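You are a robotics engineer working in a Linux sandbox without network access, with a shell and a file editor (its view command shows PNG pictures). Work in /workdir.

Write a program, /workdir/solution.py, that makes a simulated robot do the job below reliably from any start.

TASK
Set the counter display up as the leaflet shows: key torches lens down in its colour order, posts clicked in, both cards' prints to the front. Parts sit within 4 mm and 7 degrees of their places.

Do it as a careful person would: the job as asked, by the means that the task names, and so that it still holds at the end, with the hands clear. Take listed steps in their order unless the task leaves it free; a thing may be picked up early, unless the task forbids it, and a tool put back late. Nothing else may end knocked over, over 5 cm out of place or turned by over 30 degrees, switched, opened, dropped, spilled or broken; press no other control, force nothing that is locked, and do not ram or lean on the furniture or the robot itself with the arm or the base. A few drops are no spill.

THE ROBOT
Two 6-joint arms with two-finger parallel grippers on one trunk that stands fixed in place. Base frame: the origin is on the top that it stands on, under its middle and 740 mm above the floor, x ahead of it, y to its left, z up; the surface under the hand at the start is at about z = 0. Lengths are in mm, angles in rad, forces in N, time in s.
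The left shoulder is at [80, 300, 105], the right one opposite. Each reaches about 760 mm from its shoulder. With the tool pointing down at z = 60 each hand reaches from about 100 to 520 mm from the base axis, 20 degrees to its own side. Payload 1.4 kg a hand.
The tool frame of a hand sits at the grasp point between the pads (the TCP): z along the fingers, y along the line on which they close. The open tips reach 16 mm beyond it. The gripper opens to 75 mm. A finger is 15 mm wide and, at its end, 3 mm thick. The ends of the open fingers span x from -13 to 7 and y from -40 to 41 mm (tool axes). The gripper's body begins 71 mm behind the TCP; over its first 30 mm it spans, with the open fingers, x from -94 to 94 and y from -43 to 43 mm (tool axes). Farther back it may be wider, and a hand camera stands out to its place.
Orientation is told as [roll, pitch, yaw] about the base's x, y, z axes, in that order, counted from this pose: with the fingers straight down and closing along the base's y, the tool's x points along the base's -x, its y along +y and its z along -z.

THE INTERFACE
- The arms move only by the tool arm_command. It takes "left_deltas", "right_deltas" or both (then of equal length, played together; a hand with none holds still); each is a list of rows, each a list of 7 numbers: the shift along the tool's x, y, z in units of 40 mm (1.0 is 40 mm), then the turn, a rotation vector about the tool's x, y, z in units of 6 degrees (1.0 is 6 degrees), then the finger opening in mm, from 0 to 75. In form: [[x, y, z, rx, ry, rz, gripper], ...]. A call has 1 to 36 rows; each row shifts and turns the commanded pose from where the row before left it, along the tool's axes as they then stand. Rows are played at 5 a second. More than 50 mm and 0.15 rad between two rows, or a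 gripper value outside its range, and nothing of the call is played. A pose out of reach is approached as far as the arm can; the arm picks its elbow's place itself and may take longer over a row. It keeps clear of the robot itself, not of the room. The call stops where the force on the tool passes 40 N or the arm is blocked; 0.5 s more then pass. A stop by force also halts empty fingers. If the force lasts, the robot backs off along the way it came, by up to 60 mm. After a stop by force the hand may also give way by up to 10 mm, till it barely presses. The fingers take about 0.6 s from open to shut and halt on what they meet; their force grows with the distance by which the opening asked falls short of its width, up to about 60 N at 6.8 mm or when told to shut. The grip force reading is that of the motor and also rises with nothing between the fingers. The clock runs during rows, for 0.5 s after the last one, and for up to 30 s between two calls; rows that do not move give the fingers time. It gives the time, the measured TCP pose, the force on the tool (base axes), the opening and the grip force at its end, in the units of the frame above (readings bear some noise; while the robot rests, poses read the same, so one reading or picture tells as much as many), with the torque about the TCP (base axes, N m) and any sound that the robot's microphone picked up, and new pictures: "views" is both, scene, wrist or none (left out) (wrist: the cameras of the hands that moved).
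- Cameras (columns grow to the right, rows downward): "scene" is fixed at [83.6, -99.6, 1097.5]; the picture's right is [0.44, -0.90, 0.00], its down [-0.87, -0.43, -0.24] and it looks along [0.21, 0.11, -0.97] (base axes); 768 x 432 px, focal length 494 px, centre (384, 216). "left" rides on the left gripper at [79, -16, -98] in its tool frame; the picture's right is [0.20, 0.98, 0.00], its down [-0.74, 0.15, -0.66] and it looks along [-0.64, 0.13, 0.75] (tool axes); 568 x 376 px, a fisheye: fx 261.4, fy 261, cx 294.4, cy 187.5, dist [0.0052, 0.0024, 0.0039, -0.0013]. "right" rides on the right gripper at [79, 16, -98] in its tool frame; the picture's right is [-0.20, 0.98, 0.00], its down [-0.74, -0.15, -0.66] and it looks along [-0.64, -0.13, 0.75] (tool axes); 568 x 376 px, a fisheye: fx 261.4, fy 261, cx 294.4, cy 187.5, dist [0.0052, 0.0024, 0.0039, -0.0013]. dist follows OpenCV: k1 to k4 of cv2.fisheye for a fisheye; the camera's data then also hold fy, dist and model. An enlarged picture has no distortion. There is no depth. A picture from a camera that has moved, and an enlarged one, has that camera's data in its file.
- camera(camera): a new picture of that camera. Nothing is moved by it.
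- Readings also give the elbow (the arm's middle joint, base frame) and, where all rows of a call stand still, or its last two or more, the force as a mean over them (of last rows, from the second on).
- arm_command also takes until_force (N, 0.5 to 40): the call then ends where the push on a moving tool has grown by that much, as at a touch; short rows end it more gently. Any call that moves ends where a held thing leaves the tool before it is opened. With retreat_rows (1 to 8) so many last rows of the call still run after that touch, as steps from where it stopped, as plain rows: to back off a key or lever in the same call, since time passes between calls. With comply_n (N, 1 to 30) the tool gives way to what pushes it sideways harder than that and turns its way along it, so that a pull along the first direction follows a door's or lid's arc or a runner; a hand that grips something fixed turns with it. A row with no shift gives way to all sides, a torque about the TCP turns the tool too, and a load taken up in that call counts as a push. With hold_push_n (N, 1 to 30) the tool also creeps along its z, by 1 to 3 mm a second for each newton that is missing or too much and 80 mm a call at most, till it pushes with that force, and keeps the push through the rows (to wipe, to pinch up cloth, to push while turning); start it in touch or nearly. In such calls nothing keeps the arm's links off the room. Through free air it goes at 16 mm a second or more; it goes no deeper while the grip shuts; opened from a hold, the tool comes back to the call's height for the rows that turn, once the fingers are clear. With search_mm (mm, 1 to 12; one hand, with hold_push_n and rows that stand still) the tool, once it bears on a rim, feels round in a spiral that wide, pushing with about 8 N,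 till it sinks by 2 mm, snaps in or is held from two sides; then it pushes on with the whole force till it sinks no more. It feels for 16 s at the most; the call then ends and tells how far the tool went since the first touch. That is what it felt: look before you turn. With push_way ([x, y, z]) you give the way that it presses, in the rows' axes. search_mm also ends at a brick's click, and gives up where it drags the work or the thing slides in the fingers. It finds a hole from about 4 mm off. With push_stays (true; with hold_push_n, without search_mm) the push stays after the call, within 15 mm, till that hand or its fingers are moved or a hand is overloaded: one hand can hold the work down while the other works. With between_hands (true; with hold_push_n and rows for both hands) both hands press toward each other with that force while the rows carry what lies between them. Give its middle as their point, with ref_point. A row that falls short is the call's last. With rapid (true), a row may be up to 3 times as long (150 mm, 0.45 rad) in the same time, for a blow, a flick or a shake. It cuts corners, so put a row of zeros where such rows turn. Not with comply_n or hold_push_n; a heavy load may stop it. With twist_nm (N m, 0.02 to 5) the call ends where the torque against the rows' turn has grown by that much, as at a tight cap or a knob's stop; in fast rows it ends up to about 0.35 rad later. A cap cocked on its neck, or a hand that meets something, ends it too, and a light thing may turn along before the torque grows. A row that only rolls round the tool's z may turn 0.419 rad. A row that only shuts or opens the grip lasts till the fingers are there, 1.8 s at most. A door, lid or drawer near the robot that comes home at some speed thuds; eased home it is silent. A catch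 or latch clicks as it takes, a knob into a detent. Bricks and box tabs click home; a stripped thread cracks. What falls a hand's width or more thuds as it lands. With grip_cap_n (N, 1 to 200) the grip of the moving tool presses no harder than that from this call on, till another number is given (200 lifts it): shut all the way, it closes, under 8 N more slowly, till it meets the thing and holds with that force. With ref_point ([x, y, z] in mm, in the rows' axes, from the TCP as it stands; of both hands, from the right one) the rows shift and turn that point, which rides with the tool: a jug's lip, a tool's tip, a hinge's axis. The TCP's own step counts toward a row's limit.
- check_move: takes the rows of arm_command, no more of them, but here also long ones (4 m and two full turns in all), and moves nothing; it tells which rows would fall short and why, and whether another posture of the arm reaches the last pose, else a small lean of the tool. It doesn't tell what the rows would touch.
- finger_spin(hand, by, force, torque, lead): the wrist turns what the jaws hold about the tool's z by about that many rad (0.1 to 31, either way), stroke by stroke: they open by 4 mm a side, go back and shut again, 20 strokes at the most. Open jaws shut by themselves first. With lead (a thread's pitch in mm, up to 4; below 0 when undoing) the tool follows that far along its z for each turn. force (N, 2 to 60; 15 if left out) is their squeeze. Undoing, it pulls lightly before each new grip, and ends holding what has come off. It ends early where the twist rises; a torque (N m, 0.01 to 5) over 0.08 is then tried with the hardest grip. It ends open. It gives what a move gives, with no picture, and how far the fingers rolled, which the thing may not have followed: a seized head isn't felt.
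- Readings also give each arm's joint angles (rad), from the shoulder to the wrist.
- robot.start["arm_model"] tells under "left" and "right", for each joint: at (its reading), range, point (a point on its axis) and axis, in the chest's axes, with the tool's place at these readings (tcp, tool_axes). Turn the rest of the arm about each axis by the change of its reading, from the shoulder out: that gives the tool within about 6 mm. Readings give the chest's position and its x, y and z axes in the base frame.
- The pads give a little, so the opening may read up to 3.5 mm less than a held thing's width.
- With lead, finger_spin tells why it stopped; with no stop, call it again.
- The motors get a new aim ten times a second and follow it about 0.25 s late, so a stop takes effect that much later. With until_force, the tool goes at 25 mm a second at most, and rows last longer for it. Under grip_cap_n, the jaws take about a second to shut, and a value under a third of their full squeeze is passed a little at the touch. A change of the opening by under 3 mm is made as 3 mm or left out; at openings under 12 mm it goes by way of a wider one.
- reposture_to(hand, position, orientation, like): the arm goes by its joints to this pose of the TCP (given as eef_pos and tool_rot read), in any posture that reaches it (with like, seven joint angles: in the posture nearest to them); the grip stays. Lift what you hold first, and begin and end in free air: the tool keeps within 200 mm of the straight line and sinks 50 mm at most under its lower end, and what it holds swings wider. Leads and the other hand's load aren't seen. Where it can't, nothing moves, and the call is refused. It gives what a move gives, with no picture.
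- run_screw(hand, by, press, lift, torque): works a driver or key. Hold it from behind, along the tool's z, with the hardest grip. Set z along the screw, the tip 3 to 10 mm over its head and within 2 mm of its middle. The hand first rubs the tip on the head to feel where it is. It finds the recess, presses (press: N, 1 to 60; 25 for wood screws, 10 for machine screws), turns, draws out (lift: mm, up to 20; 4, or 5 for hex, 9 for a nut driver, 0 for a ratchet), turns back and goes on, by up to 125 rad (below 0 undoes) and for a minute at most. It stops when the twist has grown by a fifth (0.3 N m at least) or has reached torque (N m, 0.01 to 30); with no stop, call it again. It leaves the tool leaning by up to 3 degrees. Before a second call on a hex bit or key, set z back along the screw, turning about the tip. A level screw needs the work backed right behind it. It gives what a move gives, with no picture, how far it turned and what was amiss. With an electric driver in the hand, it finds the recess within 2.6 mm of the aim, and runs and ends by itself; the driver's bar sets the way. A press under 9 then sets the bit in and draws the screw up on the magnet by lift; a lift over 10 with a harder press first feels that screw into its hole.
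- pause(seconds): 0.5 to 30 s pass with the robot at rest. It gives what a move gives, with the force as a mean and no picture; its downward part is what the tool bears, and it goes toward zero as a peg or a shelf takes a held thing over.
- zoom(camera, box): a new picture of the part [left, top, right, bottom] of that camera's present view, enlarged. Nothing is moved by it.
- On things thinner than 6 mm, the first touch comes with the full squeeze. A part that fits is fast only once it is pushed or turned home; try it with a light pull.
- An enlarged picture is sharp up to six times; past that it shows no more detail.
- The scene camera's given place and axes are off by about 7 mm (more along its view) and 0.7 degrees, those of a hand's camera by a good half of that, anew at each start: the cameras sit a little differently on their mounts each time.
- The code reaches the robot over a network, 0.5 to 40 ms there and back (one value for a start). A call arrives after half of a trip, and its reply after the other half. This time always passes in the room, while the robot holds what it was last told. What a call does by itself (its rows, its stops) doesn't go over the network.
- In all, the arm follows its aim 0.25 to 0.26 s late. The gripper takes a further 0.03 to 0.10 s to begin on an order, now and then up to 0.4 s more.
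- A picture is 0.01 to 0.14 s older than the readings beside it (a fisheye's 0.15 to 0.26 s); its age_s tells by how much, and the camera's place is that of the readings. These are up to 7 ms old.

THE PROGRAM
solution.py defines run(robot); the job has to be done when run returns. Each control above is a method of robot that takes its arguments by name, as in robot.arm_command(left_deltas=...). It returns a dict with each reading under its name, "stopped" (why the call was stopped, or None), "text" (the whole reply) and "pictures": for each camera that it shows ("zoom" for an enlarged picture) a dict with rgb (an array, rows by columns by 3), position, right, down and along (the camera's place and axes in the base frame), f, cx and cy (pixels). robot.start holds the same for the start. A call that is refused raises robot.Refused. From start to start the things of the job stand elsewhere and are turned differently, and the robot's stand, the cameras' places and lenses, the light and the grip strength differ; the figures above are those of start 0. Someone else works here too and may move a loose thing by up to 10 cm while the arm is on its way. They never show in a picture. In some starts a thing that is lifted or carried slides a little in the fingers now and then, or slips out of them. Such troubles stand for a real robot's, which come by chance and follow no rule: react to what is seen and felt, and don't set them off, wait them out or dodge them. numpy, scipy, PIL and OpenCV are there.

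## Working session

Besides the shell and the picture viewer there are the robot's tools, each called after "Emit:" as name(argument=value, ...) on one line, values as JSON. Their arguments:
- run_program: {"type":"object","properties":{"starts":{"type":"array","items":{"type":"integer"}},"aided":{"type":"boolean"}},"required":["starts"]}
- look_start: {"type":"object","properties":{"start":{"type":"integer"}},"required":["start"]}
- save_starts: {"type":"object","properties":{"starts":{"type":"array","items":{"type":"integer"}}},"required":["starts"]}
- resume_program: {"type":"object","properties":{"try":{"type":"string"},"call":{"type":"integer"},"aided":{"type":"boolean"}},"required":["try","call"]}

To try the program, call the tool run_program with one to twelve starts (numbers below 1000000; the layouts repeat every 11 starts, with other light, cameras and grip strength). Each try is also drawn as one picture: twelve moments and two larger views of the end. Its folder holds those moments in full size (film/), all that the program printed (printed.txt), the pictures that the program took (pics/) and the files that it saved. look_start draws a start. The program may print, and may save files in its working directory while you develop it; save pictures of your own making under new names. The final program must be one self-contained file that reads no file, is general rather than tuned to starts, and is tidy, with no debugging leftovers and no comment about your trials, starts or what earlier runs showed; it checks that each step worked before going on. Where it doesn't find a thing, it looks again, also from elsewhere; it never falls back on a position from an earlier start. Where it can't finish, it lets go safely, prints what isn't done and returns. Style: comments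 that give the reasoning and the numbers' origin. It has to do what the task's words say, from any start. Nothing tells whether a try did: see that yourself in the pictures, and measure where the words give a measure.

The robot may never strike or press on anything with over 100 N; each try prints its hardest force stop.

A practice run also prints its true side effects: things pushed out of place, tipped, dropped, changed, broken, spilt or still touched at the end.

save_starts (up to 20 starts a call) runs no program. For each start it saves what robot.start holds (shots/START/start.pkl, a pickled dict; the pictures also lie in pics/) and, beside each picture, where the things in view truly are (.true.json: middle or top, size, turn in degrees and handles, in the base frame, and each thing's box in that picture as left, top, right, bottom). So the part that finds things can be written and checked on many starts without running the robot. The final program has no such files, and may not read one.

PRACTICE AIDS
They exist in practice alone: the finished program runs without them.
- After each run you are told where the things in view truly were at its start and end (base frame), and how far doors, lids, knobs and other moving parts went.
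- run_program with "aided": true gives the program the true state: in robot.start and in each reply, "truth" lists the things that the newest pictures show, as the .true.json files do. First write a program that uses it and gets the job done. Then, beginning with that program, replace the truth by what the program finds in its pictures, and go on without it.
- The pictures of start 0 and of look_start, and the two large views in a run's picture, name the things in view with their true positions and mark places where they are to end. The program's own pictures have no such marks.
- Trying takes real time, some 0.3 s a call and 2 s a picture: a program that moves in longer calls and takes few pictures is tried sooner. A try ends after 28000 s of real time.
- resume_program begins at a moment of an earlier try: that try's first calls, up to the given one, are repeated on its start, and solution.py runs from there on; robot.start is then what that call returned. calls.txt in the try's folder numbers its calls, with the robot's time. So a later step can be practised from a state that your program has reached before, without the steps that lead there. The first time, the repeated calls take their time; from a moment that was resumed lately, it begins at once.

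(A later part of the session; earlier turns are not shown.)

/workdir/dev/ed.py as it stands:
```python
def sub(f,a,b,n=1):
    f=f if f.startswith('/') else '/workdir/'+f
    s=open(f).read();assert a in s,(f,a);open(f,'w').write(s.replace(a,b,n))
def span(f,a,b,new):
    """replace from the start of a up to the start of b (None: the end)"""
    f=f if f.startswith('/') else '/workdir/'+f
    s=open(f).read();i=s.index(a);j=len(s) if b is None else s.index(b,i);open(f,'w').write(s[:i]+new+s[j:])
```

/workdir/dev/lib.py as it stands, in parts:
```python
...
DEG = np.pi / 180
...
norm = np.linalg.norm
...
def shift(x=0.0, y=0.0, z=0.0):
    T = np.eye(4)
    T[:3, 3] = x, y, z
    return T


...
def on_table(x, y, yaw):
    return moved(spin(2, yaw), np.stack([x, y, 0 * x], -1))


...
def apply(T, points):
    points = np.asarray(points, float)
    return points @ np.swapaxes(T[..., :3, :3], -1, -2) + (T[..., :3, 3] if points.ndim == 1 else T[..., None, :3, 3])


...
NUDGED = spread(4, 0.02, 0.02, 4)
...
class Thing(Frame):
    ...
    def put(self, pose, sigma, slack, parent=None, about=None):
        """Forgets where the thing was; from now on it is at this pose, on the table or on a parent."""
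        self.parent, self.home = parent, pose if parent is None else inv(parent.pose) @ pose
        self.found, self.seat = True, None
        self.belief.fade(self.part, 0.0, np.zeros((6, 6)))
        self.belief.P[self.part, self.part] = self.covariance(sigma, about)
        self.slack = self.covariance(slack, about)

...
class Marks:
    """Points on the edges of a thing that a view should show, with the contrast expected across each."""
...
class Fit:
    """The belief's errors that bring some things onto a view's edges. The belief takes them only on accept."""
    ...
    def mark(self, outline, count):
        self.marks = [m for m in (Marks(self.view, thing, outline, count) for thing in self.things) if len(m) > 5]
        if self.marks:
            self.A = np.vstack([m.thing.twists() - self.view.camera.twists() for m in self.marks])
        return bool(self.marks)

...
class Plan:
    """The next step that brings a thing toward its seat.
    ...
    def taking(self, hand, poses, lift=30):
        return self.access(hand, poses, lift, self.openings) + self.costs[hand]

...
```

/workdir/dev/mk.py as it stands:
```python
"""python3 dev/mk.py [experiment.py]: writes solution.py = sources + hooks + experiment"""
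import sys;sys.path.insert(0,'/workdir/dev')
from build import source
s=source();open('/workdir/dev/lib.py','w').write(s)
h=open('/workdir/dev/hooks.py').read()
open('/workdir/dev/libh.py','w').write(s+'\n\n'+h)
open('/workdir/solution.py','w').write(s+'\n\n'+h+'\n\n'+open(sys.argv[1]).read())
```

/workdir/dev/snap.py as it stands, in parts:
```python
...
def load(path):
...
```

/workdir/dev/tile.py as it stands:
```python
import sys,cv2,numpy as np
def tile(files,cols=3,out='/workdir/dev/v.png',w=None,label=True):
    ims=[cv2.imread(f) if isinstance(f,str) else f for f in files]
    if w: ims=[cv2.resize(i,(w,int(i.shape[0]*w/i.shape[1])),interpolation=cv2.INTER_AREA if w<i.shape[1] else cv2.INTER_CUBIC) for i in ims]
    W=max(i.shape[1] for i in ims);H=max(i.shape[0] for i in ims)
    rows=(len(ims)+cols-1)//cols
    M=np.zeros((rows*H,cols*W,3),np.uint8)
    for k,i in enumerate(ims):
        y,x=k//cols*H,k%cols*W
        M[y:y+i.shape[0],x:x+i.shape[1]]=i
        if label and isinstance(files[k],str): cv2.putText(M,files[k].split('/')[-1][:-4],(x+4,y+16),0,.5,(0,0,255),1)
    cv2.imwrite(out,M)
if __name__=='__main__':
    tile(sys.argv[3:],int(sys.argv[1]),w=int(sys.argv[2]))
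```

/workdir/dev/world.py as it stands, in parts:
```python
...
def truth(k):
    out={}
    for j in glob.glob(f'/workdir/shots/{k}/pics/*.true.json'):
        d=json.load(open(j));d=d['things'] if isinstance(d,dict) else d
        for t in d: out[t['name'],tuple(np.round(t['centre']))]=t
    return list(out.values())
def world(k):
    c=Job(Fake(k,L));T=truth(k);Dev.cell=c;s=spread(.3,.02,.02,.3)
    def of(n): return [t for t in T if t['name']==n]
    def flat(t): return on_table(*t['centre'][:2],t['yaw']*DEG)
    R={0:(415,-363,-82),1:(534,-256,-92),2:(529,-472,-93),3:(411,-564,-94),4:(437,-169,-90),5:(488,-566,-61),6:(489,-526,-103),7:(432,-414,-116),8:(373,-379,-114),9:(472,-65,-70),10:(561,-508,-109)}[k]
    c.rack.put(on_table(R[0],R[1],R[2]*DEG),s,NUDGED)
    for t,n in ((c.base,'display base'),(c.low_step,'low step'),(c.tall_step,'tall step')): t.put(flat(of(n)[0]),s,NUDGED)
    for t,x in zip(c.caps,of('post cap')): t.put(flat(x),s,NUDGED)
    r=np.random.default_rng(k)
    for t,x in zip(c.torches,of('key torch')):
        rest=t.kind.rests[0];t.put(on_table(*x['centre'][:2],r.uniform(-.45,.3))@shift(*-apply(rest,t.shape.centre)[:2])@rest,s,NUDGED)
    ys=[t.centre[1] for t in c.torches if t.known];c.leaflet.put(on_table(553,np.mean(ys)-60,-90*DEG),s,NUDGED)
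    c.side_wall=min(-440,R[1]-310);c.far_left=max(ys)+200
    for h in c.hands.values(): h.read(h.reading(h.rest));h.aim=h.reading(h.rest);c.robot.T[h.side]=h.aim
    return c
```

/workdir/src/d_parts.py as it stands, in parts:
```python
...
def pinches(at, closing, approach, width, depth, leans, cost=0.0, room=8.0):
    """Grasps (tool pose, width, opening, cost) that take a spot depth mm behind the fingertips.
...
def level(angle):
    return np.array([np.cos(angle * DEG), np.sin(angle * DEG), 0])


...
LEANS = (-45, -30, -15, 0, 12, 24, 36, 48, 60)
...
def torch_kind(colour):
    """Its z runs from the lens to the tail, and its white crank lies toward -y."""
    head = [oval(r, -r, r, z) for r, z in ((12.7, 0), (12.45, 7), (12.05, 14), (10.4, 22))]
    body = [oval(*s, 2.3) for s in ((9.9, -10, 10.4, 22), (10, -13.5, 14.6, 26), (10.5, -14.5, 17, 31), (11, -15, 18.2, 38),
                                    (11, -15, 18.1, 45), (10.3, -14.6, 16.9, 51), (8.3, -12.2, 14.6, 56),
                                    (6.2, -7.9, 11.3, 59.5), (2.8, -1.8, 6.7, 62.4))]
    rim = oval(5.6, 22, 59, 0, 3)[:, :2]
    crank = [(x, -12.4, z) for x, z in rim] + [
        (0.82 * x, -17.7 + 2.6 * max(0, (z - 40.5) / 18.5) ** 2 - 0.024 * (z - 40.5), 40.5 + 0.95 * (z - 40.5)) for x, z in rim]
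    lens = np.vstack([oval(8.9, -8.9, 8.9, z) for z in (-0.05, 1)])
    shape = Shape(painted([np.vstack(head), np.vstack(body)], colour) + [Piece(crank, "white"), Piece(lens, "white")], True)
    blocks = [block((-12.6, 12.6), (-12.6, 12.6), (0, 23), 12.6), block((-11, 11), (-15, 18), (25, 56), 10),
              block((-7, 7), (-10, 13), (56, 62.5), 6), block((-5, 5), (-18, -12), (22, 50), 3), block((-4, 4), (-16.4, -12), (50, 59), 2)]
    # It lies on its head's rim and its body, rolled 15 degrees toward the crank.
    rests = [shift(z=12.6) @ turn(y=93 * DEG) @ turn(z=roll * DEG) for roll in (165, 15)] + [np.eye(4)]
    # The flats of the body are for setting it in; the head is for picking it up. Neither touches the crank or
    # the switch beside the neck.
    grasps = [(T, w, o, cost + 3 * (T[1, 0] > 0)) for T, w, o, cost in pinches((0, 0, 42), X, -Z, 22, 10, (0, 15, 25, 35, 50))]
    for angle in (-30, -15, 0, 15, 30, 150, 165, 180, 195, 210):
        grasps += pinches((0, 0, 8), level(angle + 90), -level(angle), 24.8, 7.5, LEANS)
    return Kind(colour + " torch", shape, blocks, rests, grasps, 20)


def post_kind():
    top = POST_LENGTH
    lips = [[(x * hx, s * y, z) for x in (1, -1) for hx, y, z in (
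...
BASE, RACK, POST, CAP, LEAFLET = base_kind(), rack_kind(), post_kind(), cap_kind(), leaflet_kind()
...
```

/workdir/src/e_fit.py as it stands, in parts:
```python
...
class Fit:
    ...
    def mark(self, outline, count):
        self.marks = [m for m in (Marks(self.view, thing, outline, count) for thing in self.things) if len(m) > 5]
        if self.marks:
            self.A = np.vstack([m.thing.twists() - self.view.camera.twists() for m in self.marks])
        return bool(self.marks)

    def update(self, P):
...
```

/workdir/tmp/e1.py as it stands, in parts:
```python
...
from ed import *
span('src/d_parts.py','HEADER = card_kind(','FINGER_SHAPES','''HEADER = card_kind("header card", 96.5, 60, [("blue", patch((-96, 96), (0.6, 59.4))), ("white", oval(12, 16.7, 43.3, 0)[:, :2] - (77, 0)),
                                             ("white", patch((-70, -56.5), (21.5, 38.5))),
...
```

```bash
cd /workdir/runs/014_start0 && cut -c1-200 log.txt | grep -v "  rec " | sed -n 1,260p
```

```text
[0 c1 1s]     glide left (396 296 210 | -180 20 180) miss [-0.2  1.1 -1.5] 0.1 F [3.9, -0.5, 2.0] open 75.0
[1 c3 3s]   fit left finger+ match 0.78 surprise 2 n 842 moved 5.6/0.3
[1 c3 3s] > park left
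[1 c5 5s]     glide right (307 -297 210 | -180 20 -180) miss [ 1.4  0.8 -1. ] 0.4 F [1.8, -1.5, 2.1] open 75.0
[2 c7 6s]   fit right finger+ match 0.79 surprise 2 n 840 moved 4.0/0.4
[2 c7 6s] > park right
[24 c31 47s]   fit left red torch match 0.88 surprise 2 n 361 moved 8.2/4.2
[25 c32 48s]   fit left purple torch match 0.74 surprise 0 n 337 moved 1.2/0.5
[26 c33 49s]   fit left purple torch match 0.58 surprise 1 n 385 moved 1.2/0.6
[27 c35 52s]   fit right yellow torch match 0.91 surprise 2 n 220 moved 23.4/3.4
[28 c36 52s]   fit right green torch match 0.78 surprise 0 n 362 moved 1.4/1.2
[29 c37 53s]   fit right yellow torch match 0.56 surprise 0 n 331 moved 1.5/0.4
[30 c39 56s]   fit left red torch match 0.74 surprise 1 n 370 moved 2.2/1.3
[31 c40 57s]   fit left base match 0.83 surprise 4 n 247 moved 7.1/1.1
[32 c41 58s]   fit left purple torch match 0.73 surprise 0 n 415 moved 0.5/0.1
[33 c43 60s]   fit right yellow torch match 0.91 surprise 1 n 329 moved 3.7/0.4
[34 c44 61s]   fit right green torch match 0.81 surprise 0 n 417 moved 1.3/0.6
[35 c45 62s]   fit right yellow torch match 0.65 surprise 0 n 361 moved 1.5/0.1
[36 c46 63s]   fit scene leaflet match 0.71 surprise 0 n 269 moved 1.0/0.2
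[38 c49 66s]   fit right leaflet match 0.65 surprise 0 n 315 moved 1.7/0.4
[38 c49 66s] ['green', 'purple', 'red', 'yellow', 'red', 'yellow', 'green', 'purple']
[38 c49 66s] leaflet True (548 114 -0 | 0 -0 -89) 
[38 c49 66s] rack True (408 -367 -0 | 0 0 -83) 
[38 c49 66s] base True (352 -87 -0 | -0 0 92) vs truth [-3.4 -3.5 -0. ] yaw -0.7 tilt 0
[38 c49 66s] tall step True (200 -349 -0 | -0 0 98) vs truth [-5.8 -1.6 -0.5] yaw 179.4 tilt 0
[38 c49 66s] low step True (597 -245 0 | -0 0 93) vs truth [-5.2 -5.5 -0.5] yaw -0.7 tilt 0
[38 c49 66s] red torch True (341 186 13 | 101 -75 66) vs truth [-1.4 -3.4  0. ]
[38 c49 66s] yellow torch True (153 36 13 | 101 -75 61) vs truth [-3.8 -1.9  0. ]
[38 c49 66s] green torch True (450 187 13 | 101 -75 98) vs truth [-0.6 -4.   0. ]
[38 c49 66s] purple torch True (228 237 13 | 101 -75 87) vs truth [-0.6 -3.1  0. ]
[38 c49 66s] red torch True (201 325 13 | 101 -75 88) vs truth [-0.9 -2.7  0. ]
[38 c49 66s] yellow torch True (374 83 13 | 101 -75 96) vs truth [-3.7 -3.2  0. ]
[38 c49 66s] green torch True (229 95 13 | 101 -75 90) vs truth [-2.4 -2.5  0. ]
[38 c49 66s] purple torch True (362 291 13 | 101 -75 69) vs truth [-1.2 -3.2  0. ]
[38 c49 66s] cap True (475 -38 0 | 0 -0 157) vs truth [-4.  -4.3  0. ] yaw 179.6 tilt 0
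[38 c49 66s] cap True (179 132 0 | 0 0 108) vs truth [-2.2 -1.9  0. ] yaw 179.6 tilt 0
[38 c49 66s] post True (395 -267 6 | 0 0 -83) vs truth [-5.9 -3.5 -0.5] yaw -0.6 tilt 0
[38 c49 66s] post True (421 -466 6 | 0 -0 -83) vs truth [  19.9 -201.7   -0.5] yaw -0.6 tilt 0
[38 c49 66s] header card True (460 -360 6 | 0 -0 -83) vs truth [-6.5 -3.9 -0. ] yaw -0.6 tilt 0
[38 c49 66s] price card True (408 -367 6 | 0 0 -83) vs truth [-7.  -3.6 -0. ] yaw -0.6 tilt 0
[38 c49 67s] > move base right
[38 c49 67s] > park left
[38 c50 69s] > grip right base
[39 c52 72s]   fit right base match 0.81 surprise 3 n 335 moved 2.6/1.0
[39 c53 73s]     glide right (356 -89 53 | -180 8 -88) miss [-0.4  1.   0.2] 0.1 F [1.7, -0.1, 1.0] open 27.3
[40 c54 74s]   fit right base match 0.82 surprise 1 n 305 moved 1.3/0.1
[40 c55 75s]     glide right (355 -89 28 | -180 8 -88) miss [-1.  -0.4  0. ] 0.3 F [-0.2, 0.0, 3.9] open 27.3
[40 c56 76s]     glide right (355 -89 28 | -180 8 -88) miss [-1.  -0.7  0.3] 0.1 F [-1.0, -0.8, 1.2] open 27.3
[40 c57 76s]     glide right (355 -89 28 | -180 8 -88) miss [-0.5 -0.9  0.4] 0.2 F [-0.9, 0.5, 1.4] open 27.1
[40 c58 77s]     glide right (355 -89 28 | -180 8 -88) miss [-0.5 -0.8  0.4] 0.2 F [-1.4, -0.3, 1.8] open 27.1
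[40 c61 86s]     glide right (288 -101 28 | 180 8 -164) miss [ 6.6  3.7 -0.6] 3.1 F [1.6, 1.4, -0.6] open 8.4
[40 c62 87s]     glide right (288 -101 28 | 180 8 -164) miss [ 3.   3.1 -0.6] 0.8 F [-1.3, -0.9, -1.3] open 8.4
[40 c63 88s]     glide right (288 -101 25 | 180 8 -164) miss [3.3 3.9 2.1] 1.3 F [4.3, 2.8, 2.0] open 8.4
[40 c63 88s] > let_go right
[40 c64 88s]     glide right (291 -97 28 | 180 9 -163) miss [ 0.5 -0.4 -0.4] 0.3 F [-0.9, -0.7, -1.0] open 8.1
[40 c66 90s]     glide right (291 -97 78 | 179 9 -163) miss [-2.6 -1.8 -0.8] 0.6 F [0.4, -0.2, -1.6] open 17.2
[41 c67 92s]   fit right base match 0.82 surprise 0 n 348 moved 2.0/0.4
[41 c67 93s] PLAN low step right take cost 0.8 at (596 -245 0 | -0 0 93) (-24 5 27 | 180 24 90)
[41 c67 93s] > take right low step
[41 c67 93s] > grip right low step
[42 c69 97s]   fit right low step match 0.71 surprise 4 n 365 moved 4.9/0.6
[42 c70 98s]     glide right (587 -269 51 | -180 24 -177) miss [-0.4 -0.4 -0.6] 0.1 F [-0.6, -0.2, -0.1] open 43.1
[43 c71 99s]   fit right low step match 0.72 surprise 1 n 311 moved 2.0/0.2
[43 c72 100s]     glide right (593 -269 27 | -180 24 -177) miss [ 0.4 -0.1  2.1] 0.1 F [-2.6, 0.4, 1.0] open 43.1
[43 c73 100s]     glide right (593 -269 27 | -180 24 -177) miss [ 0.5 -0.6  2.5] 0.2 F [-0.1, 0.4, 1.1] open 43.1
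[43 c74 101s]     glide right (593 -269 27 | -180 24 -177) miss [ 0.2  0.5 -0.2] 0.1 F [-8.1, -0.4, -0.5] open 43.1
[43 c76 103s]     glide right (593 -269 57 | -180 24 -177) miss [-2.1 -0.3 -3.4] 0.7 F [-2.2, -0.6, -1.5] open 33.0
[44 c77 105s]   fit right low step match 0.66 surprise 0 n 296 moved 0.2/0.3
[44 c77 105s] PLAN low step right set in cost 0.0 at (594 -245 27 | 1 0 94) 
[44 c77 105s] > set_in right
[45 c79 114s]   fit right base match 0.76 surprise 0 n 271 moved 0.8/0.1
[46 c80 115s]   fit right low step match 0.72 surprise 0 n 314 moved 0.2/0.5
[46 c81 117s]     glide right (326 -117 51 | 180 24 -73) miss [0.4 0.5 1.1] 0.1 F [1.5, -0.4, 0.1] open 33.0
[46 c81 117s] > second_eye right
[46 c82 122s] > lower right
[46 c83 123s]     glide right (326 -117 47 | 180 24 -73) miss [-0.4  0.6  0.2] 0.4 F [0.5, 0.1, 0.4] open 33.0
[47 c84 124s]   fit left base match 0.87 surprise 2 n 397 moved 7.1/1.1
[47 c84 124s]   fit left low step match 0.76 surprise 1 n 231 moved 2.7/0.9
[48 c85 126s]   fit right base match 0.81 surprise 0 n 312 moved 2.0/0.2
[48 c85 127s]   fit right low step match 0.77 surprise 0 n 314 moved 0.9/0.4
[48 c86 128s]     glide right (327 -117 44 | 180 24 -73) miss [ 0.1 -0.5 -0.2] 0.3 F [1.4, 1.2, 0.3] open 33.0
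[49 c87 129s]   fit left base match 0.90 surprise 0 n 406 moved 0.2/0.0
[49 c87 129s]   fit left low step match 0.80 surprise 0 n 229 moved 0.2/0.5
[50 c88 131s]   fit right base match 0.79 surprise 0 n 329 moved 0.2/0.1
[50 c88 131s]   fit right low step match 0.82 surprise 0 n 296 moved 0.7/0.8
[50 c89 133s]     glide right (327 -117 43 | 180 24 -73) miss [-1.3 -0.  -0.4] 0.2 F [-1.1, -0.9, -0.8] open 33.0
[50 c90 134s]     glide right (327 -117 43 | 180 24 -73) miss [-0.5 -0.7 -0.9] 0.3 F [-0.8, -0.2, -1.4] open 33.0
[50 c91 135s]     glide right (327 -117 43 | 180 24 -73) miss [-0.  -0.7 -0.5] 0.2 F [3.7, 1.5, -0.3] open 33.0
[50 c92 136s]     glide right (327 -117 43 | 180 24 -73) miss [-0.2 -0.  -0.8] 0.2 F [0.7, 0.5, -0.6] open 33.0
[50 c93 137s]     glide right (327 -117 34 | 180 24 -73) miss [-0.2  0.6  2.4] 0.3 F [1.8, 0.1, 2.9] open 33.0
[50 c93 137s] < lower True
[50 c93 137s] > let_go right
[50 c94 138s]     glide right (327 -116 37 | 180 24 -73) miss [ 0.6 -0.9  0.6] 0.1 F [4.0, 2.0, 0.8] open 33.0
[50 c96 140s]     glide right (327 -116 87 | 180 24 -73) miss [-0.8 -0.3 -0.1] 0.0 F [1.4, 0.7, 0.4] open 42.0
[51 c97 141s]   fit left base match 0.86 surprise 0 n 225 moved 0.1/0.0
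[51 c97 141s]   fit left low step match 0.86 surprise 0 n 252 moved 0.3/0.2
[52 c98 143s]   fit right base match 0.71 surprise 0 n 284 moved 1.0/0.1
[52 c98 143s]   fit right low step match 0.82 surprise 1 n 342 moved 0.8/0.3
[52 c98 143s] DONE low step miss 0.5 0.1 vs truth [-5.9 -3.5 -0.9] yaw 179.9 tilt 0
[52 c98 143s] PLAN tall step right take cost 1.6 at (200 -349 -0 | -0 0 99) (-27 2 52 | 180 12 150)
[52 c98 143s] > take right tall step
[52 c98 143s] > grip right tall step
[53 c100 147s]   fit right tall step match 0.66 surprise 1 n 348 moved 3.0/0.2
[53 c101 147s]     glide right (202 -376 77 | -180 12 -112) miss [-1.   0.6 -0. ] 0.5 F [1.2, 0.1, 0.3] open 42.0
[54 c102 149s]   fit right tall step match 0.71 surprise 1 n 312 moved 1.5/0.1
[54 c103 149s]     glide right (202 -376 52 | -180 12 -111) miss [-0.3  0.4  0.9] 0.3 F [-0.5, 0.7, 0.6] open 42.0
[54 c105 152s]     glide right (202 -376 82 | 180 12 -112) miss [-1.3  0.8 -2.5] 0.4 F [0.5, 0.1, -1.7] open 33.2
[55 c106 153s]   fit right tall step match 0.62 surprise 0 n 285 moved 1.1/0.7
[55 c106 153s] PLAN tall step right set in cost 0.0 at (199 -348 28 | 0 0 99) 
[55 c106 153s] > set_in right
[55 c106 153s] > park left
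[56 c109 164s]   fit right base+ match 0.74 surprise 0 n 358 moved 0.9/0.1
[57 c110 166s]   fit right tall step match 0.60 surprise 0 n 280 moved 0.3/0.3
[57 c111 167s]     glide right (261 -78 77 | 180 12 167) miss [-0.4  1.1 -0.3] 0.5 F [0.7, -0.1, 0.2] open 33.2
[57 c111 167s] > second_eye right
[57 c112 172s] > lower right
[57 c113 173s]     glide right (261 -78 73 | 180 12 167) miss [ 0.3 -1.1 -0.5] 0.1 F [2.1, 2.9, 0.5] open 33.2
[58 c114 174s]   fit left base match 0.86 surprise 1 n 282 moved 2.8/0.5
[58 c114 175s]   fit left tall step match 0.77 surprise 0 n 180 moved 0.4/0.3
[59 c115 177s]   fit right base match 0.76 surprise 0 n 431 moved 0.7/0.1
[59 c115 177s]   fit right tall step match 0.59 surprise 0 n 269 moved 0.2/0.2
[59 c116 179s]     glide right (261 -78 69 | 180 12 167) miss [-0.  -0.  -0.5] 0.2 F [-2.1, -1.1, -1.0] open 33.2
[60 c117 180s]   fit left base match 0.88 surprise 0 n 280 moved 0.2/0.0
[60 c117 180s]   fit left tall step match 0.72 surprise 0 n 178 moved 0.6/0.2
[61 c118 182s]   fit right base match 0.76 surprise 0 n 435 moved 0.2/0.0
[61 c118 182s]   fit right tall step match 0.63 surprise 0 n 276 moved 0.2/0.2
[61 c119 184s]     glide right (262 -78 68 | 180 12 167) miss [-0.6 -0.   0.2] 0.3 F [-0.1, -0.5, -1.2] open 33.2
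[61 c120 185s]     glide right (262 -78 68 | 180 12 167) miss [-0.4  0.3  0.2] 0.2 F [1.1, 0.2, -1.0] open 33.2
[61 c121 186s]     glide right (262 -78 59 | 180 12 167) miss [0.3 0.  2.1] 0.2 F [-0.1, 1.3, 3.8] open 33.2
[61 c121 186s] < lower True
[61 c121 186s] > let_go right
[61 c122 187s]     glide right (262 -78 62 | 180 12 167) miss [ 0.1 -0.1  0.4] 0.1 F [-1.2, -0.1, -0.4] open 33.2
[61 c124 189s]     glide right (262 -78 112 | 180 12 167) miss [0.6 0.6 0.2] 0.1 F [1.1, 1.8, -0.8] open 42.2
[62 c125 190s]   fit left base match 0.88 surprise 0 n 290 moved 0.1/0.0
[62 c125 190s]   fit left tall step match 0.00 surprise 0 n 0 moved 0.0/0.0
[62 c125 190s]   fit left tall step match 0.00 surprise 0 n 0 moved 0.0/0.0
[63 c126 191s]   fit right base match 0.76 surprise 0 n 430 moved 1.2/0.0
[63 c126 191s]   fit right tall step match 0.00 surprise 0 n 0 moved 0.0/0.0
[63 c126 191s]   fit right tall step match 0.00 surprise 0 n 0 moved 0.0/0.0
[63 c126 191s] < set_in TROUBLE the tall step is not seen in its seat
[63 c126 191s] DONE tall step miss 0.1 0.1 vs truth [-5.3 -3.9 -0.7] yaw -180.0 tilt 0
[63 c126 309s] Traceback (most recent call last):
  File "solution.py", line 2219, in run
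    c.set_row(c.tall_step,c.order[:2])
    ~~~~~~~~~^^^^^^^^^^^^^^^^^^^^^^^^^
  File "solution.py", line 2068, in set_row
    self.bring(min(free, key=lambda torch: norm(torch.centre - self.base.centre)), Seat(step, shift(x, 0, deck), CUP_DEPTH))
    ~~~~~~~~~~^^^^^^^^^^^^^^^^^^^^^^^^^^^^^^^^^^^^^^^^^^^^^^^^^^^^^^^^^^^^^^^^^^^^^^^^^^^^^^^^^^^^^^^^^^^^^^^^^^^^^^^^^^^^^^
  File "solution.py", line 2209, in _bring
    _br(s,thing,seat);d,a=seat.miss(thing);note('DONE',thing.name,'miss %.1f %.1f'%(d,a/DEG),versus(thing));snapshot('done%03d'%Dev.calls)
    ~~~^^^^^^^^^^^^^^
  File "solution.py", line 1917, in bring
    raise Trouble(f"the {thing.name} could not be brought to its place")
<run_path>.Trouble: the green torch could not be brought to its place

[63 c126 309s] leaflet True (547 114 0 | -0 -0 -89) 
[63 c126 309s] rack True (408 -367 -0 | 0 -0 -83) 
[63 c126 309s] base True (295 -92 -0 | -0 0 17) vs truth [-5.3 -2.9 -0. ] yaw -0.0 tilt 0
[63 c126 309s] tall step False (289 -72 10 | -0 0 17) vs truth [-5.3 -3.9 -0.7] yaw -180.0 tilt 0
[63 c126 309s] low step True (304 -119 10 | 0 0 17) vs truth [-5.5 -3.4 -0.9] yaw 179.9 tilt 0
[63 c126 309s] red torch True (340 186 13 | 101 -75 66) vs truth [-2.7 -3.6  0. ]
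[63 c126 309s] yellow torch True (152 36 13 | 101 -75 61) vs truth [-4.9 -2.2  0. ]
[63 c126 309s] green torch True (449 187 13 | 101 -75 98) vs truth [-1.9 -4.2  0. ]
[63 c126 309s] purple torch True (226 236 13 | 101 -75 87) vs truth [-1.9 -3.6  0. ]
[63 c126 309s] red torch True (200 324 13 | 101 -75 88) vs truth [-2.3 -3.2  0. ]
[63 c126 309s] yellow torch True (373 83 13 | 101 -75 96) vs truth [-4.7 -3.3  0. ]
[63 c126 309s] green torch True (228 94 13 | 101 -75 90) vs truth [-3.6 -3.   0. ]
[63 c126 309s] purple torch True (361 291 13 | 101 -75 69) vs truth [-2.6 -3.3  0. ]
[63 c126 309s] cap True (474 -38 0 | 0 -0 157) vs truth [-4.8 -4.3  0. ] yaw 179.7 tilt 0
[63 c126 309s] cap True (178 132 0 | 0 0 108) vs truth [-3.3 -2.4  0. ] yaw 179.7 tilt 0
[63 c126 309s] post True (395 -268 6 | 0 0 -83) vs truth [-6.3 -3.7 -0.5] yaw -0.5 tilt 0
[63 c126 309s] post True (421 -466 6 | 0 -0 -83) vs truth [  19.7 -201.9   -0.5] yaw -0.5 tilt 0
[63 c126 309s] header card True (459 -360 6 | 0 -0 -82) vs truth [-6.9 -4.1 -0. ] yaw -0.5 tilt 0
[63 c126 309s] price card True (408 -367 6 | 0 0 -83) vs truth [-7.3 -3.9 -0. ] yaw -0.5 tilt 0
```

View /workdir/runs/014_start0/film.png

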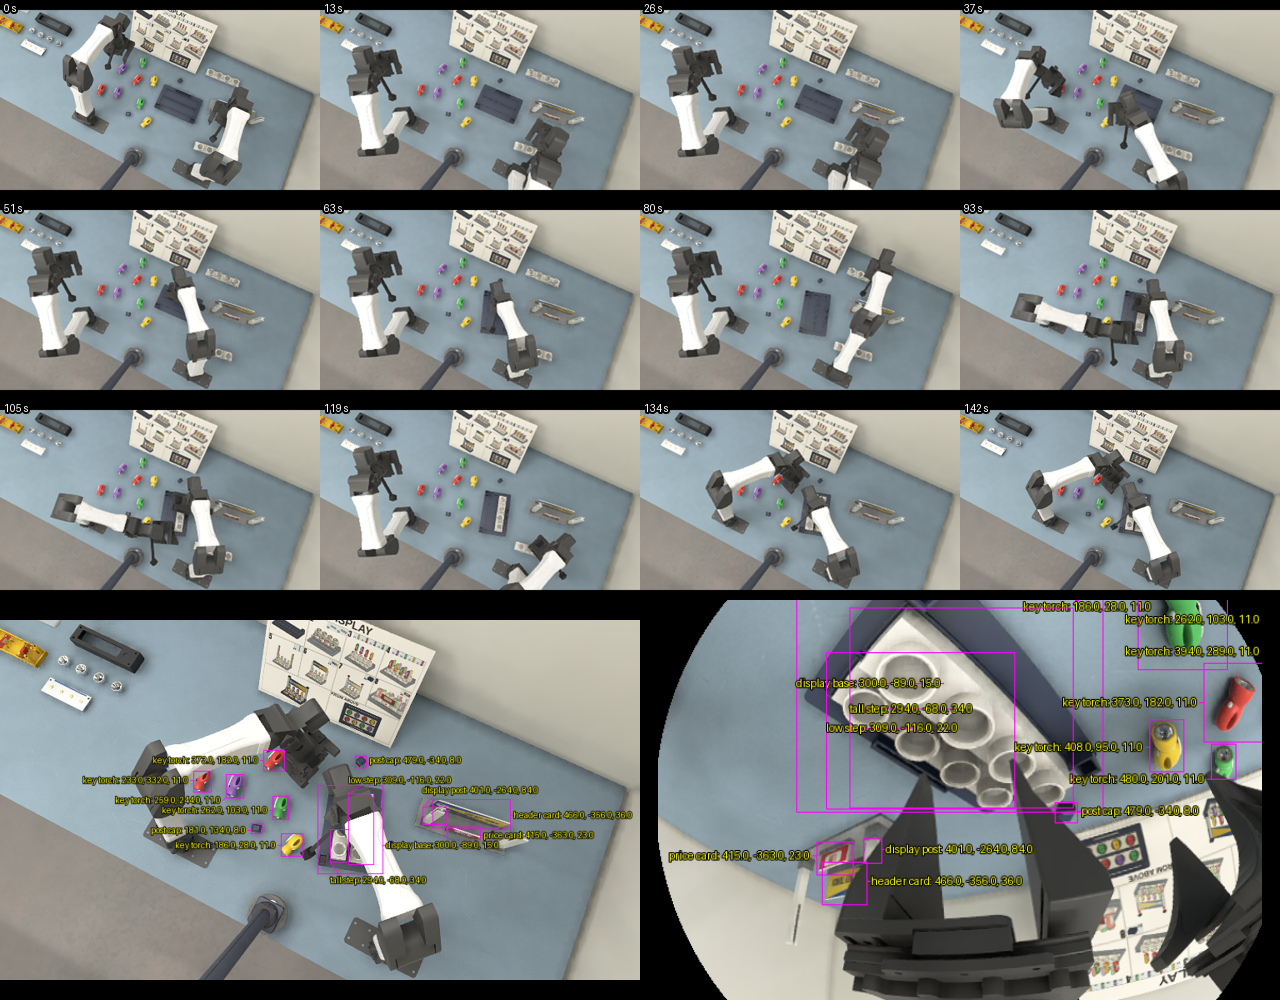

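```bash
cd /workdir/tmp && cat > d1.py <<'E'
import sys;sys.path.insert(0,'/workdir/dev')
from snap import *
c,v=load('/workdir/runs/014_start0/snap/063.pkl')
t=[t for t in c.things if t.name=='tall step'][0]
print(t.pose,t.found,np.linalg.det(t.pose))
m=Marks(v,t);print(len(m))
print([ (type(b).__name__,getattr(b,'name','')) for b in v.scene])
print(np.sqrt(np.diag(t.slack)), np.sqrt(np.diag(c.belief.P)[t.part]))
print(np.linalg.eigvalsh(c.belief.P).min())
f=Fit(v,[t],c.belief.P);print(f.mark(True,120),[len(m) for m in f.marks])
m=Marks(v,t,True,120);print(len(m))
E
OMP_NUM_THREADS=1 python3 d1.py; cd ../runs/014_start0; python3 ../../dev/tile.py 3 620 look/050.jpg look/049.jpg look/060.jpg look/061.jpg look/062.jpg look/063.jpg
```

```text
[[  0.96  -0.29   0.   288.54]
 [  0.29   0.96   0.   -71.96]
 [ -0.    -0.     1.     9.81]
 [  0.     0.     0.     1.  ]] True 1.0000000000000002
294
[('Thing', 'leaflet'), ('Thing', 'rack'), ('Thing', 'base'), ('Thing', 'tall step'), ('Thing', 'low step'), ('Thing', 'red torch'), ('Thing', 'yellow torch'), ('Thing', 'green torch'), ('Thing', 'purple torch'), ('Thing', 'red torch'), ('Thing', 'yellow torch'), ('Thing', 'green torch'), ('Thing', 'purple torch'), ('Thing', 'cap'), ('Thing', 'cap'), ('Thing', 'post'), ('Thing', 'post'), ('Thing', 'header card'), ('Thing', 'price card'), ('Fixture', ''), ('Fixture', ''), ('Fixture', ''), ('Fixture', ''), ('Fixture', ''), ('Fixture', ''), ('Fixture', ''), ('Fixture', ''), ('Fixture', ''), ('Fixture', ''), ('Fixture', ''), ('Fixture', ''), ('Fixture', ''), ('Fixture', '')]
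[0.93 0.93 3.   0.03 0.03 0.02] [0.47 0.47 1.5  0.01 0.01 0.01]
6.915366478199833e-10
False []
5
```

View /workdir/dev/v.png

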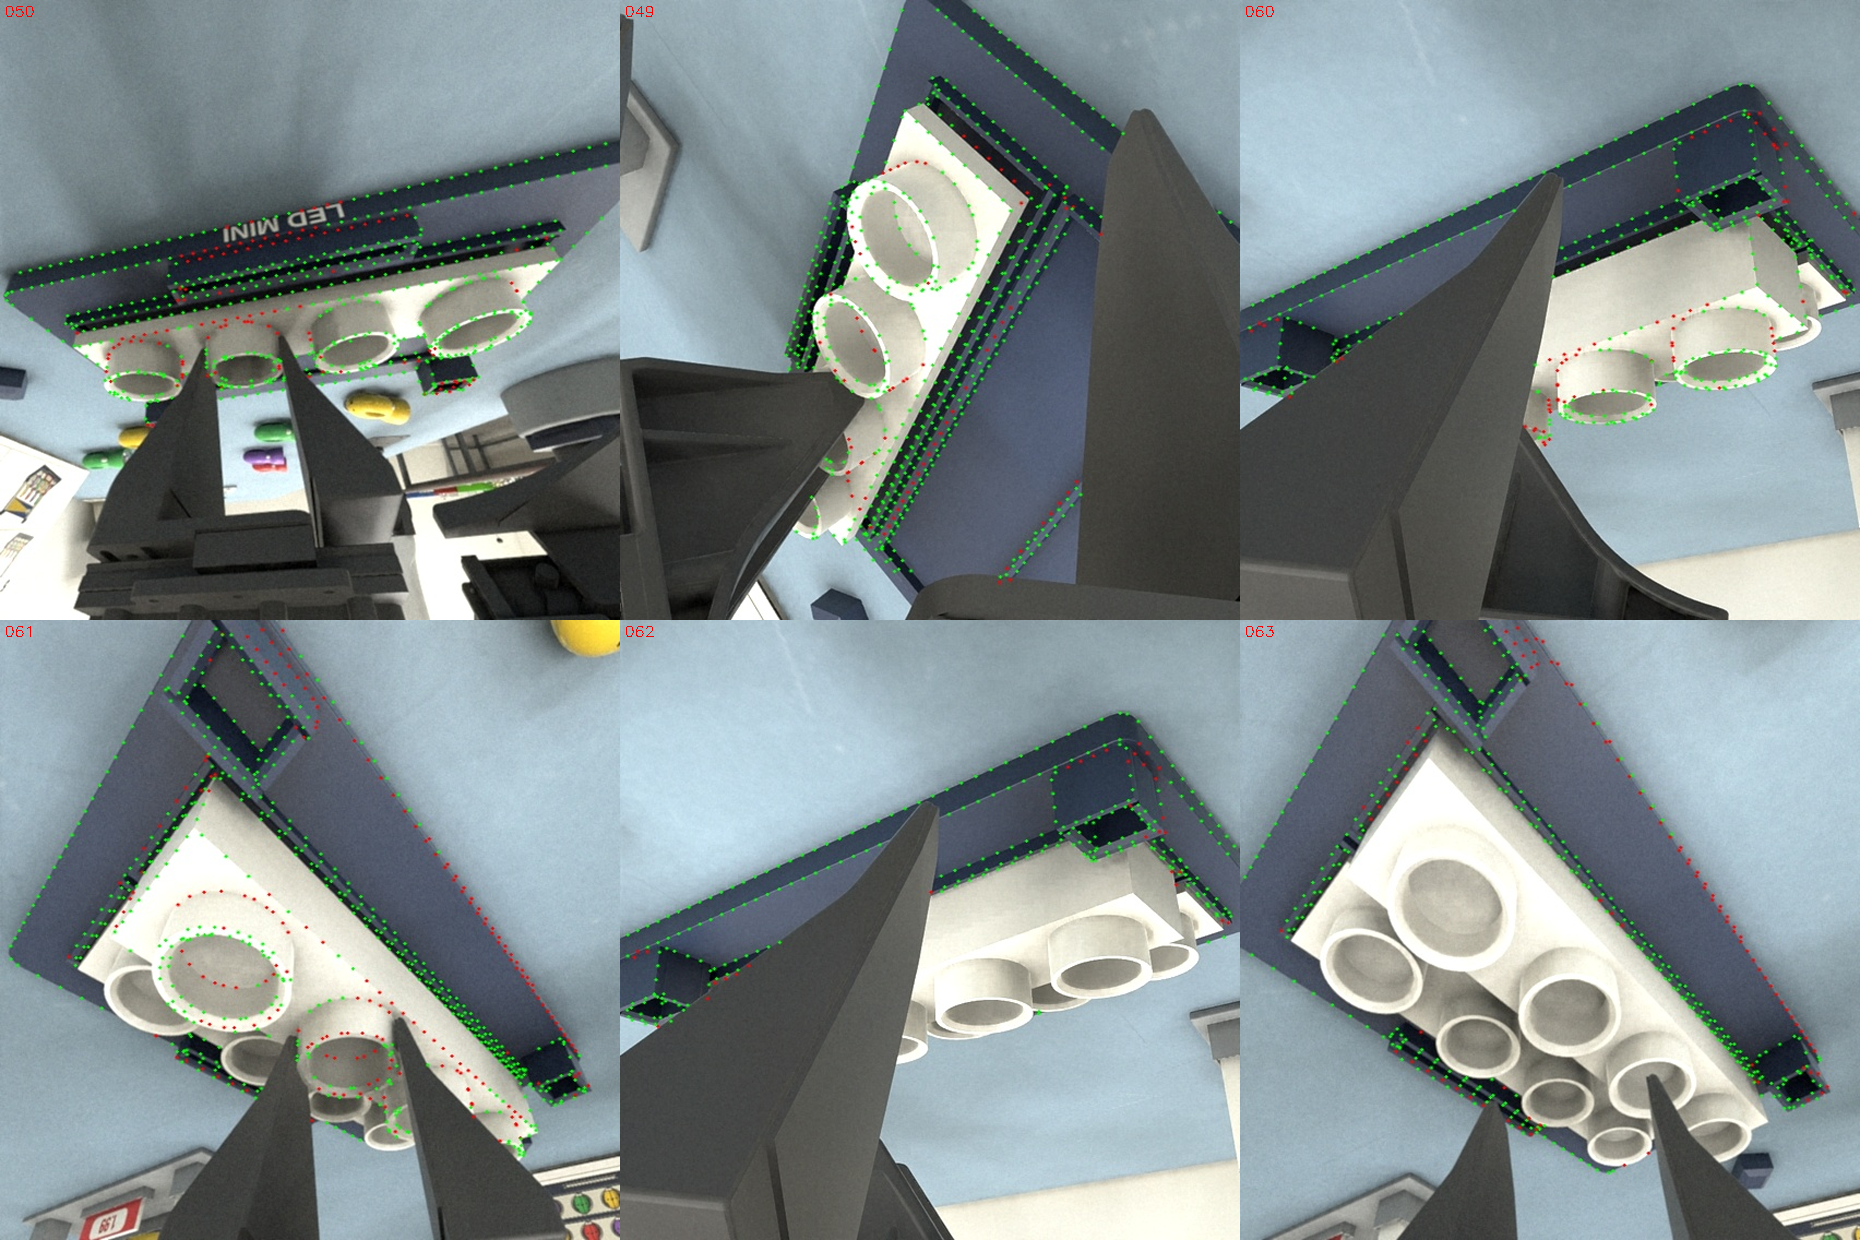

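```bash
cd /workdir && head -5 runs/014_start0/calls.txt | cut -c1-200; tail -3 runs/014_start0/calls.txt | cut -c1-200
cat > tmp/e2.py <<'E'
import sys;sys.path.insert(0,'/workdir/dev')
from ed import *
sub('src/e_fit.py','''        self.marks = [m for m in (Marks(self.view, thing, outline, count) for thing in self.things) if len(m) > 5]
''','''        self.marks = [m for m in (Marks(self.view, thing, outline, count) for thing in self.things) if len(m) > 5]
        # A part in its seat, beside others of its colour, may show little but its creases.
        if outline and sum(map(len, self.marks)) < 30:
            return self.mark(False, count)
''')
sub('src/d_parts.py','''        grasps += pinches((0, 0, 8), level(angle + 90), -level(angle), 24.8, 7.5, LEANS)
''','''        grasps += pinches((0, 0, 8), level(angle + 90), -level(angle), 24.8, 7.5, LEANS)
    # Close to an arm's foot the camera may bar these; then it is drawn out by its belly or by its two ends.
    for angle in (-15, 0, 15, 165, 180, 195):
        grasps += pinches((0, 0, 42), level(angle + 90), -level(angle), 35, 6, LEANS, 2.5)
        grasps += pinches((0, 1, 31.2), Z, -level(angle), 62.4, 6, LEANS, 4)
''')
E
python3 tmp/e2.py; python3 dev/mk.py dev/x_all.py
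cat > tmp/p5.py <<'E'
import sys;sys.path.insert(0,'/workdir/dev')
from world import *
c=world(0)
for t in c.things: t.found=False
c.far_left=900;c.side_wall=-800
for t,rest in ((c.torches[0],0),(c.caps[0],0)):
  for yaw in (0,40,90) if t.kind is not CAP else (0,45):
    t.put(t.kind.rests[rest],NUDGED,NUDGED);P=Plan(c,t)
    xs=np.arange(600,59,-30);ys=np.arange(700,-101,-25)
    print(t.name,yaw)
    for x in xs:
        poses=on_table(x+0.*ys,1.*ys,0*ys+yaw*DEG)@shift(*-apply(t.kind.rests[rest],t.shape.centre)[:2])@t.kind.rests[rest]
        l,r=(P.taking(h,poses).min(1) for h in c.hands.values())
        print('%3d'%x,''.join('.' if not np.isfinite(min(a,b)) else (str(min(9,int(a))) if a<=b+2 else 'r') for a,b in zip(l,r)))
E
cd tmp; OMP_NUM_THREADS=1 python3 p5.py | awk '{a[NR]=$0} END{for(i=1;i<=20;i++){printf "%-39s%-39s%-39s%-39s%-39s\n",a[i],a[i+20],a[i+40],a[i+60],a[i+80]}}'
```

```text
1 1.6 s arm_command
2 2.6 s pause
3 2.6 s zoom
4 4.9 s arm_command
5 6.4 s arm_command
124 141.7 s arm_command
125 141.7 s zoom
126 141.9 s zoom
red torch 0                            red torch 40                           red torch 90                           cap 0                                  cap 45                                 
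600 ...444322222211111112222223444rrr  600 .44443222222222222222444.rrrrrrrr  600 .............99888899............  600 .........433333333333334.........  600 .........643333333333346.........  
570 .744422221111111111111112222444rr  570 4443222221111111111122233rrrrrrrr  570 .........9877777777777789........  570 ......533333333333333333335...rrr  570 ......433333333333333333334...rrr  
540 7443222111110000000001111122234rr  540 43222211111100000000111223rrrrrrr  540 ...6433332222222211223333567rrrrr  540 ...87333322111111111112233337rrrr  540 ....3333323211111111123233333rrrr  
510 4422211100000000000000000111222rr  510 222211110000000000000000112rrrrrr  510 64443221110000000000000112334rrrr  510 ...433321110000000000011123334rrr  510 ..33333211111111111111111233333rr  
480 422111000000000000000000000111rrr  480 2211110000000000000000000012rrrrr  480 4422211000000000000000011122333rr  480 ..3333111100000000000001111333rrr  480 6333321101110000000001110112333rr  
450 3211100000000000000000000000111rr  450 21110000000000000000000000012rrrr  450 222110000000000000000000011122rrr  450 .3331111000000000000000001111333r  450 333311000000000000000000000113rrr  
420 21100000000000000000000000000011r  420 111000000000000000000000000002rrr  420 2110000000000000000000000001122rr  420 333111100000000000000000001111rrr  420 3321100000000000000000000000112rr  
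390 110000000000000000000000000000011  390 1100000000000000000000000000002rr  390 110000000000000000000000000011222  390 3311100000000000000000000000111rr  390 32110000000000000000000000000112r  
360 100000000000000000000000000000001  360 10000000000000000000000000000002r  360 100000000000000000000000000001122  360 31110000000000000000000000000111r  360 210000000000000000000000000000012  
330 000000000000000000000000000000000  330 000000000000000000000000000000001  330 000000000000000000000000000000112  330 111000000000000000000000000000111  330 100000000000000000000000000000001  
300 000000000000000111000000000000000  300 000000000000000000000000000000000  300 000000000000000000000000000000011  300 110000000000000000000000000000011  300 000000000000000000000000000000000  
270 000000000000123333321000000000000  270 000000000001122110000000000000000  270 000000000000000000000000000000011  270 100000000000000000000000000000001  270 000000000000000000000000000000000  
240 000000000001345555543100000000000  240 000000000013445542000000000000000  240 000000000000000000000000000000001  240 000000000000000000000000000000000  240 000000000000000121000000000000000  
210 000000000002555565555200000000000  210 00000000023555567r200000000000000  210 000000000000111111110000000000001  210 000000000001111121111100000000000  210 000000000000001454100000000000000  
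180 000000000003678...886300000000000  180 0000000013555689..r31000000000000  180 00000000013454rrrr4r3210000000000  180 000000000013454...454310000000000  180 000000000000124...421000000000000  
150 0000000000038......r9300001111000  150 0000000024557.....rr3100000000000  150 0000000024579.rrrrrrrr21000000000  150 0000000000148.....rrrr10000000000  150 0000000000014.....rr4100000000000  
120 000000000016.........6100rr222000  120 00000000255.........r2001122r1111  120 000000013557........rrr2100000000  120 000000000013.........r10000000000  120 000000000013.......rr310000000000  
 90 00000000001..........r100rr554300   90 00000000156.........rr21223444422   90 00000002455.........rrrrrrr993011   90 000000000016.........r1002r433000   90 000000000139........rrr2101456111  
 60 00000000001...........100r..7..30   60 00000000026...........r4356...rrr   60 00000003456...........755.......5   60 00000000002..........r200r.....20   60 00000000135..........rr3135...rrr  
```

```bash
cd /workdir && python3 - <<'E'
import sys;sys.path.insert(0,'/workdir/dev')
from ed import *
sub('src/d_parts.py','-level(angle), 62.4, 6, LEANS, 4)','-level(angle), 62.4, 3, LEANS, 4)')
sub('src/d_parts.py','-level(angle), 35, 6, LEANS, 2.5)','-level(angle), 35, 4, LEANS, 2.5)')
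E
python3 dev/mk.py dev/x_all.py
cat > tmp/p5.py <<'E'
import sys;sys.path.insert(0,'/workdir/dev')
from world import *
c=world(0)
for t in c.things: t.found=False
c.far_left=900;c.side_wall=-800
for t,rest in ((c.torches[0],0),(c.caps[0],0)):
  for yaw in (-30,0,25) if t.kind is not CAP else (0,45):
    t.put(t.kind.rests[rest],NUDGED,NUDGED);P=Plan(c,t)
    xs=np.arange(220,99,-10);ys=np.arange(450,129,-10)
    print(t.name,yaw)
    for x in xs:
        poses=on_table(x+0.*ys,1.*ys,0*ys+yaw*DEG)@shift(*-apply(t.kind.rests[rest],t.shape.centre)[:2])@t.kind.rests[rest]
        l,r=(P.taking(h,poses).min(1) for h in c.hands.values())
        print('%3d'%x,''.join('.' if not np.isfinite(min(a,b)) else (str(min(9,int(a))) if a<=b+2 else 'r') for a,b in zip(l,r)))
for k in range(11):
    T=truth(k)
    print(k,sorted([(int(norm(np.array(t['centre'][:2])-(60,300))),t['name'][-3:],t['centre'][:2],t['yaw']) for t in T if t['name'] in('key torch','post cap')])[:2],sorted([(int(norm(np.array(t['centre'][:2])-(60,-300))),t['name'],t['centre'][:2],t['yaw']) for t in T ])[:1])
E
cd tmp; OMP_NUM_THREADS=1 python3 p5.py > a.txt; head -70 a.txt| awk '{a[NR]=$0} END{for(i=1;i<=14;i++){printf "%-39s%-39s%-39s%-39s%-39s\n",a[i],a[i+14],a[i+28],a[i+42],a[i+56]}}'; tail -11 a.txt
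```

```text
red torch -30                          red torch 0                            red torch 25                           cap 0                                  cap 45                                 
220 000000011234444444444444444433221  220 001234444444444444444444443210000  220 233444444444444445554421100000000  220 000000000001111111110000000000000  220 000000000112234443221100000000000  
210 00000001235555544444444444444rrr2  210 011344444444444544444444444311000  210 334444444444455556665432100000000  210 001111111111112221111111111110000  210 000000000112345554321100000000000  
200 00000011245666655555544444444rrrr  200 012344444445555655555445544321000  200 344444444445556667776542100000000  200 011112222122233333222122221111000  200 000000111123567876532111100000000  
190 0000011236677776666655544444rrrrr  190 012444444556677776666556654421000  190 344444445556677788rr7r43110000000  190 112233333334344544343333333221100  190 00000111223478...8743221110000000  
180 000011236799..8rrrrr76654444rrrrr  180 012445555667rrrrrrrr777rr55421000  180 444444456677..rrrrrrr763221000000  180 112344555446.......644r5544321100  180 000011223448.......84432211000000  
170 0001123579......rrrrrrr6544rrrrrr  170 0124556677rrrrrrrrrrrrrrr65431100  170 4444445678....rrrrrrrr7r321100000  170 1134556788.........rrrrrrrrr31100  170 0001123346........rrrr43321100000  
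160 000123469.........rrrrrr6rrrrrrrr  160 012557788...rrrrrrrrrrrrrr6r31100  160 44444567......rrrrrrrrrrr32110000  160 1234588...........rrrrrrrrrr32100  160 00112345...........rrrrr432110000  
150 00113467...........rrrrrrrrrrrrrr  150 012467.........rrrrrrrrrrr6421000  150 4444567......rrrrrrrrrrrrr3210000  150 123568............rrrrrrrrrr32100  150 0112348.............rrrrr43211000  
140 001235..............rrrrrrrrrrrrr  140 012479...........rrrrrrrrrr421000  140 444567........rrrrrrrrrrr64210000  140 12357.............rrrrrrrrrr32100  140 011235................rrrr3211000  
130 00126................rrrrrrrrrrrr  130 11367....................rr631100  130 445799..................rrrr11000  130 12358..............rrrrrrrrr32100  130 01234.................rrrrr321000  
120 0123.................rrrrrrrrrrrr  120 12369....................rr6r2100  120 4568....................rrrr21000  120 11348.....................rr31100  120 1124.................rrrrrrr21110  
110 0124................rrrrrrrrrrrrr  110 12369....................rrr42100  110 5679....................rrr421100  110 1234......................rr32100  110 123......................rrr32111  
100 0124...................rrrrrrrrr3  100 1246.....................rr6r2100  100 567.....................rrrr32100  100 124.......................rrr2110  100 234......................rrrr3221  
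0 [(175, 'rch', [233.0, 332.0], 88.0), (205, 'cap', [181.0, 134.0], -72.0)] [(153, 'tall step', [206.0, -347.0], -81.0)]
1 [(151, 'rch', [195.0, 231.0], 60.0), (242, 'rch', [299.0, 342.0], 35.0)] [(198, 'low step', [107.0, -107.0], -86.0)]
2 [(233, 'rch', [206.0, 118.0], 95.0), (262, 'cap', [301.0, 196.0], 16.0)] [(196, 'low step', [99.0, -493.0], -46.0)]
3 [(293, 'rch', [164.0, 26.0], 69.0), (322, 'rch', [335.0, 132.0], 47.0)] [(199, 'post cap', [100.0, -105.0], 120.0)]
4 [(141, 'rch', [194.0, 345.0], 71.0), (237, 'rch', [206.0, 487.0], 75.0)] [(278, 'low step', [261.0, -107.0], -20.0)]
5 [(265, 'rch', [187.0, 67.0], 61.0), (337, 'rch', [285.0, 48.0], 81.0)] [(202, 'display base', [261.0, -278.0], -126.0)]
6 [(307, 'rch', [225.0, 41.0], 81.0), (327, 'cap', [383.0, 246.0], 77.0)] [(101, 'post cap', [129.0, -225.0], 156.0)]
7 [(147, 'rch', [165.0, 196.0], 96.0), (285, 'rch', [127.0, 22.0], 112.0)] [(186, 'low step', [29.0, -484.0], -54.0)]
8 [(118, 'rch', [163.0, 242.0], 75.0), (172, 'rch', [226.0, 346.0], 59.0)] [(131, 'low step', [171.0, -371.0], -87.0)]
9 [(149, 'cap', [209.0, 313.0], 92.0), (202, 'rch', [240.0, 392.0], 104.0)] [(238, 'tall step', [239.0, -143.0], -40.0)]
10 [(233, 'cap', [151.0, 85.0], 50.0), (292, 'rch', [280.0, 107.0], 77.0)] [(178, 'low step', [80.0, -477.0], 159.0)]
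```

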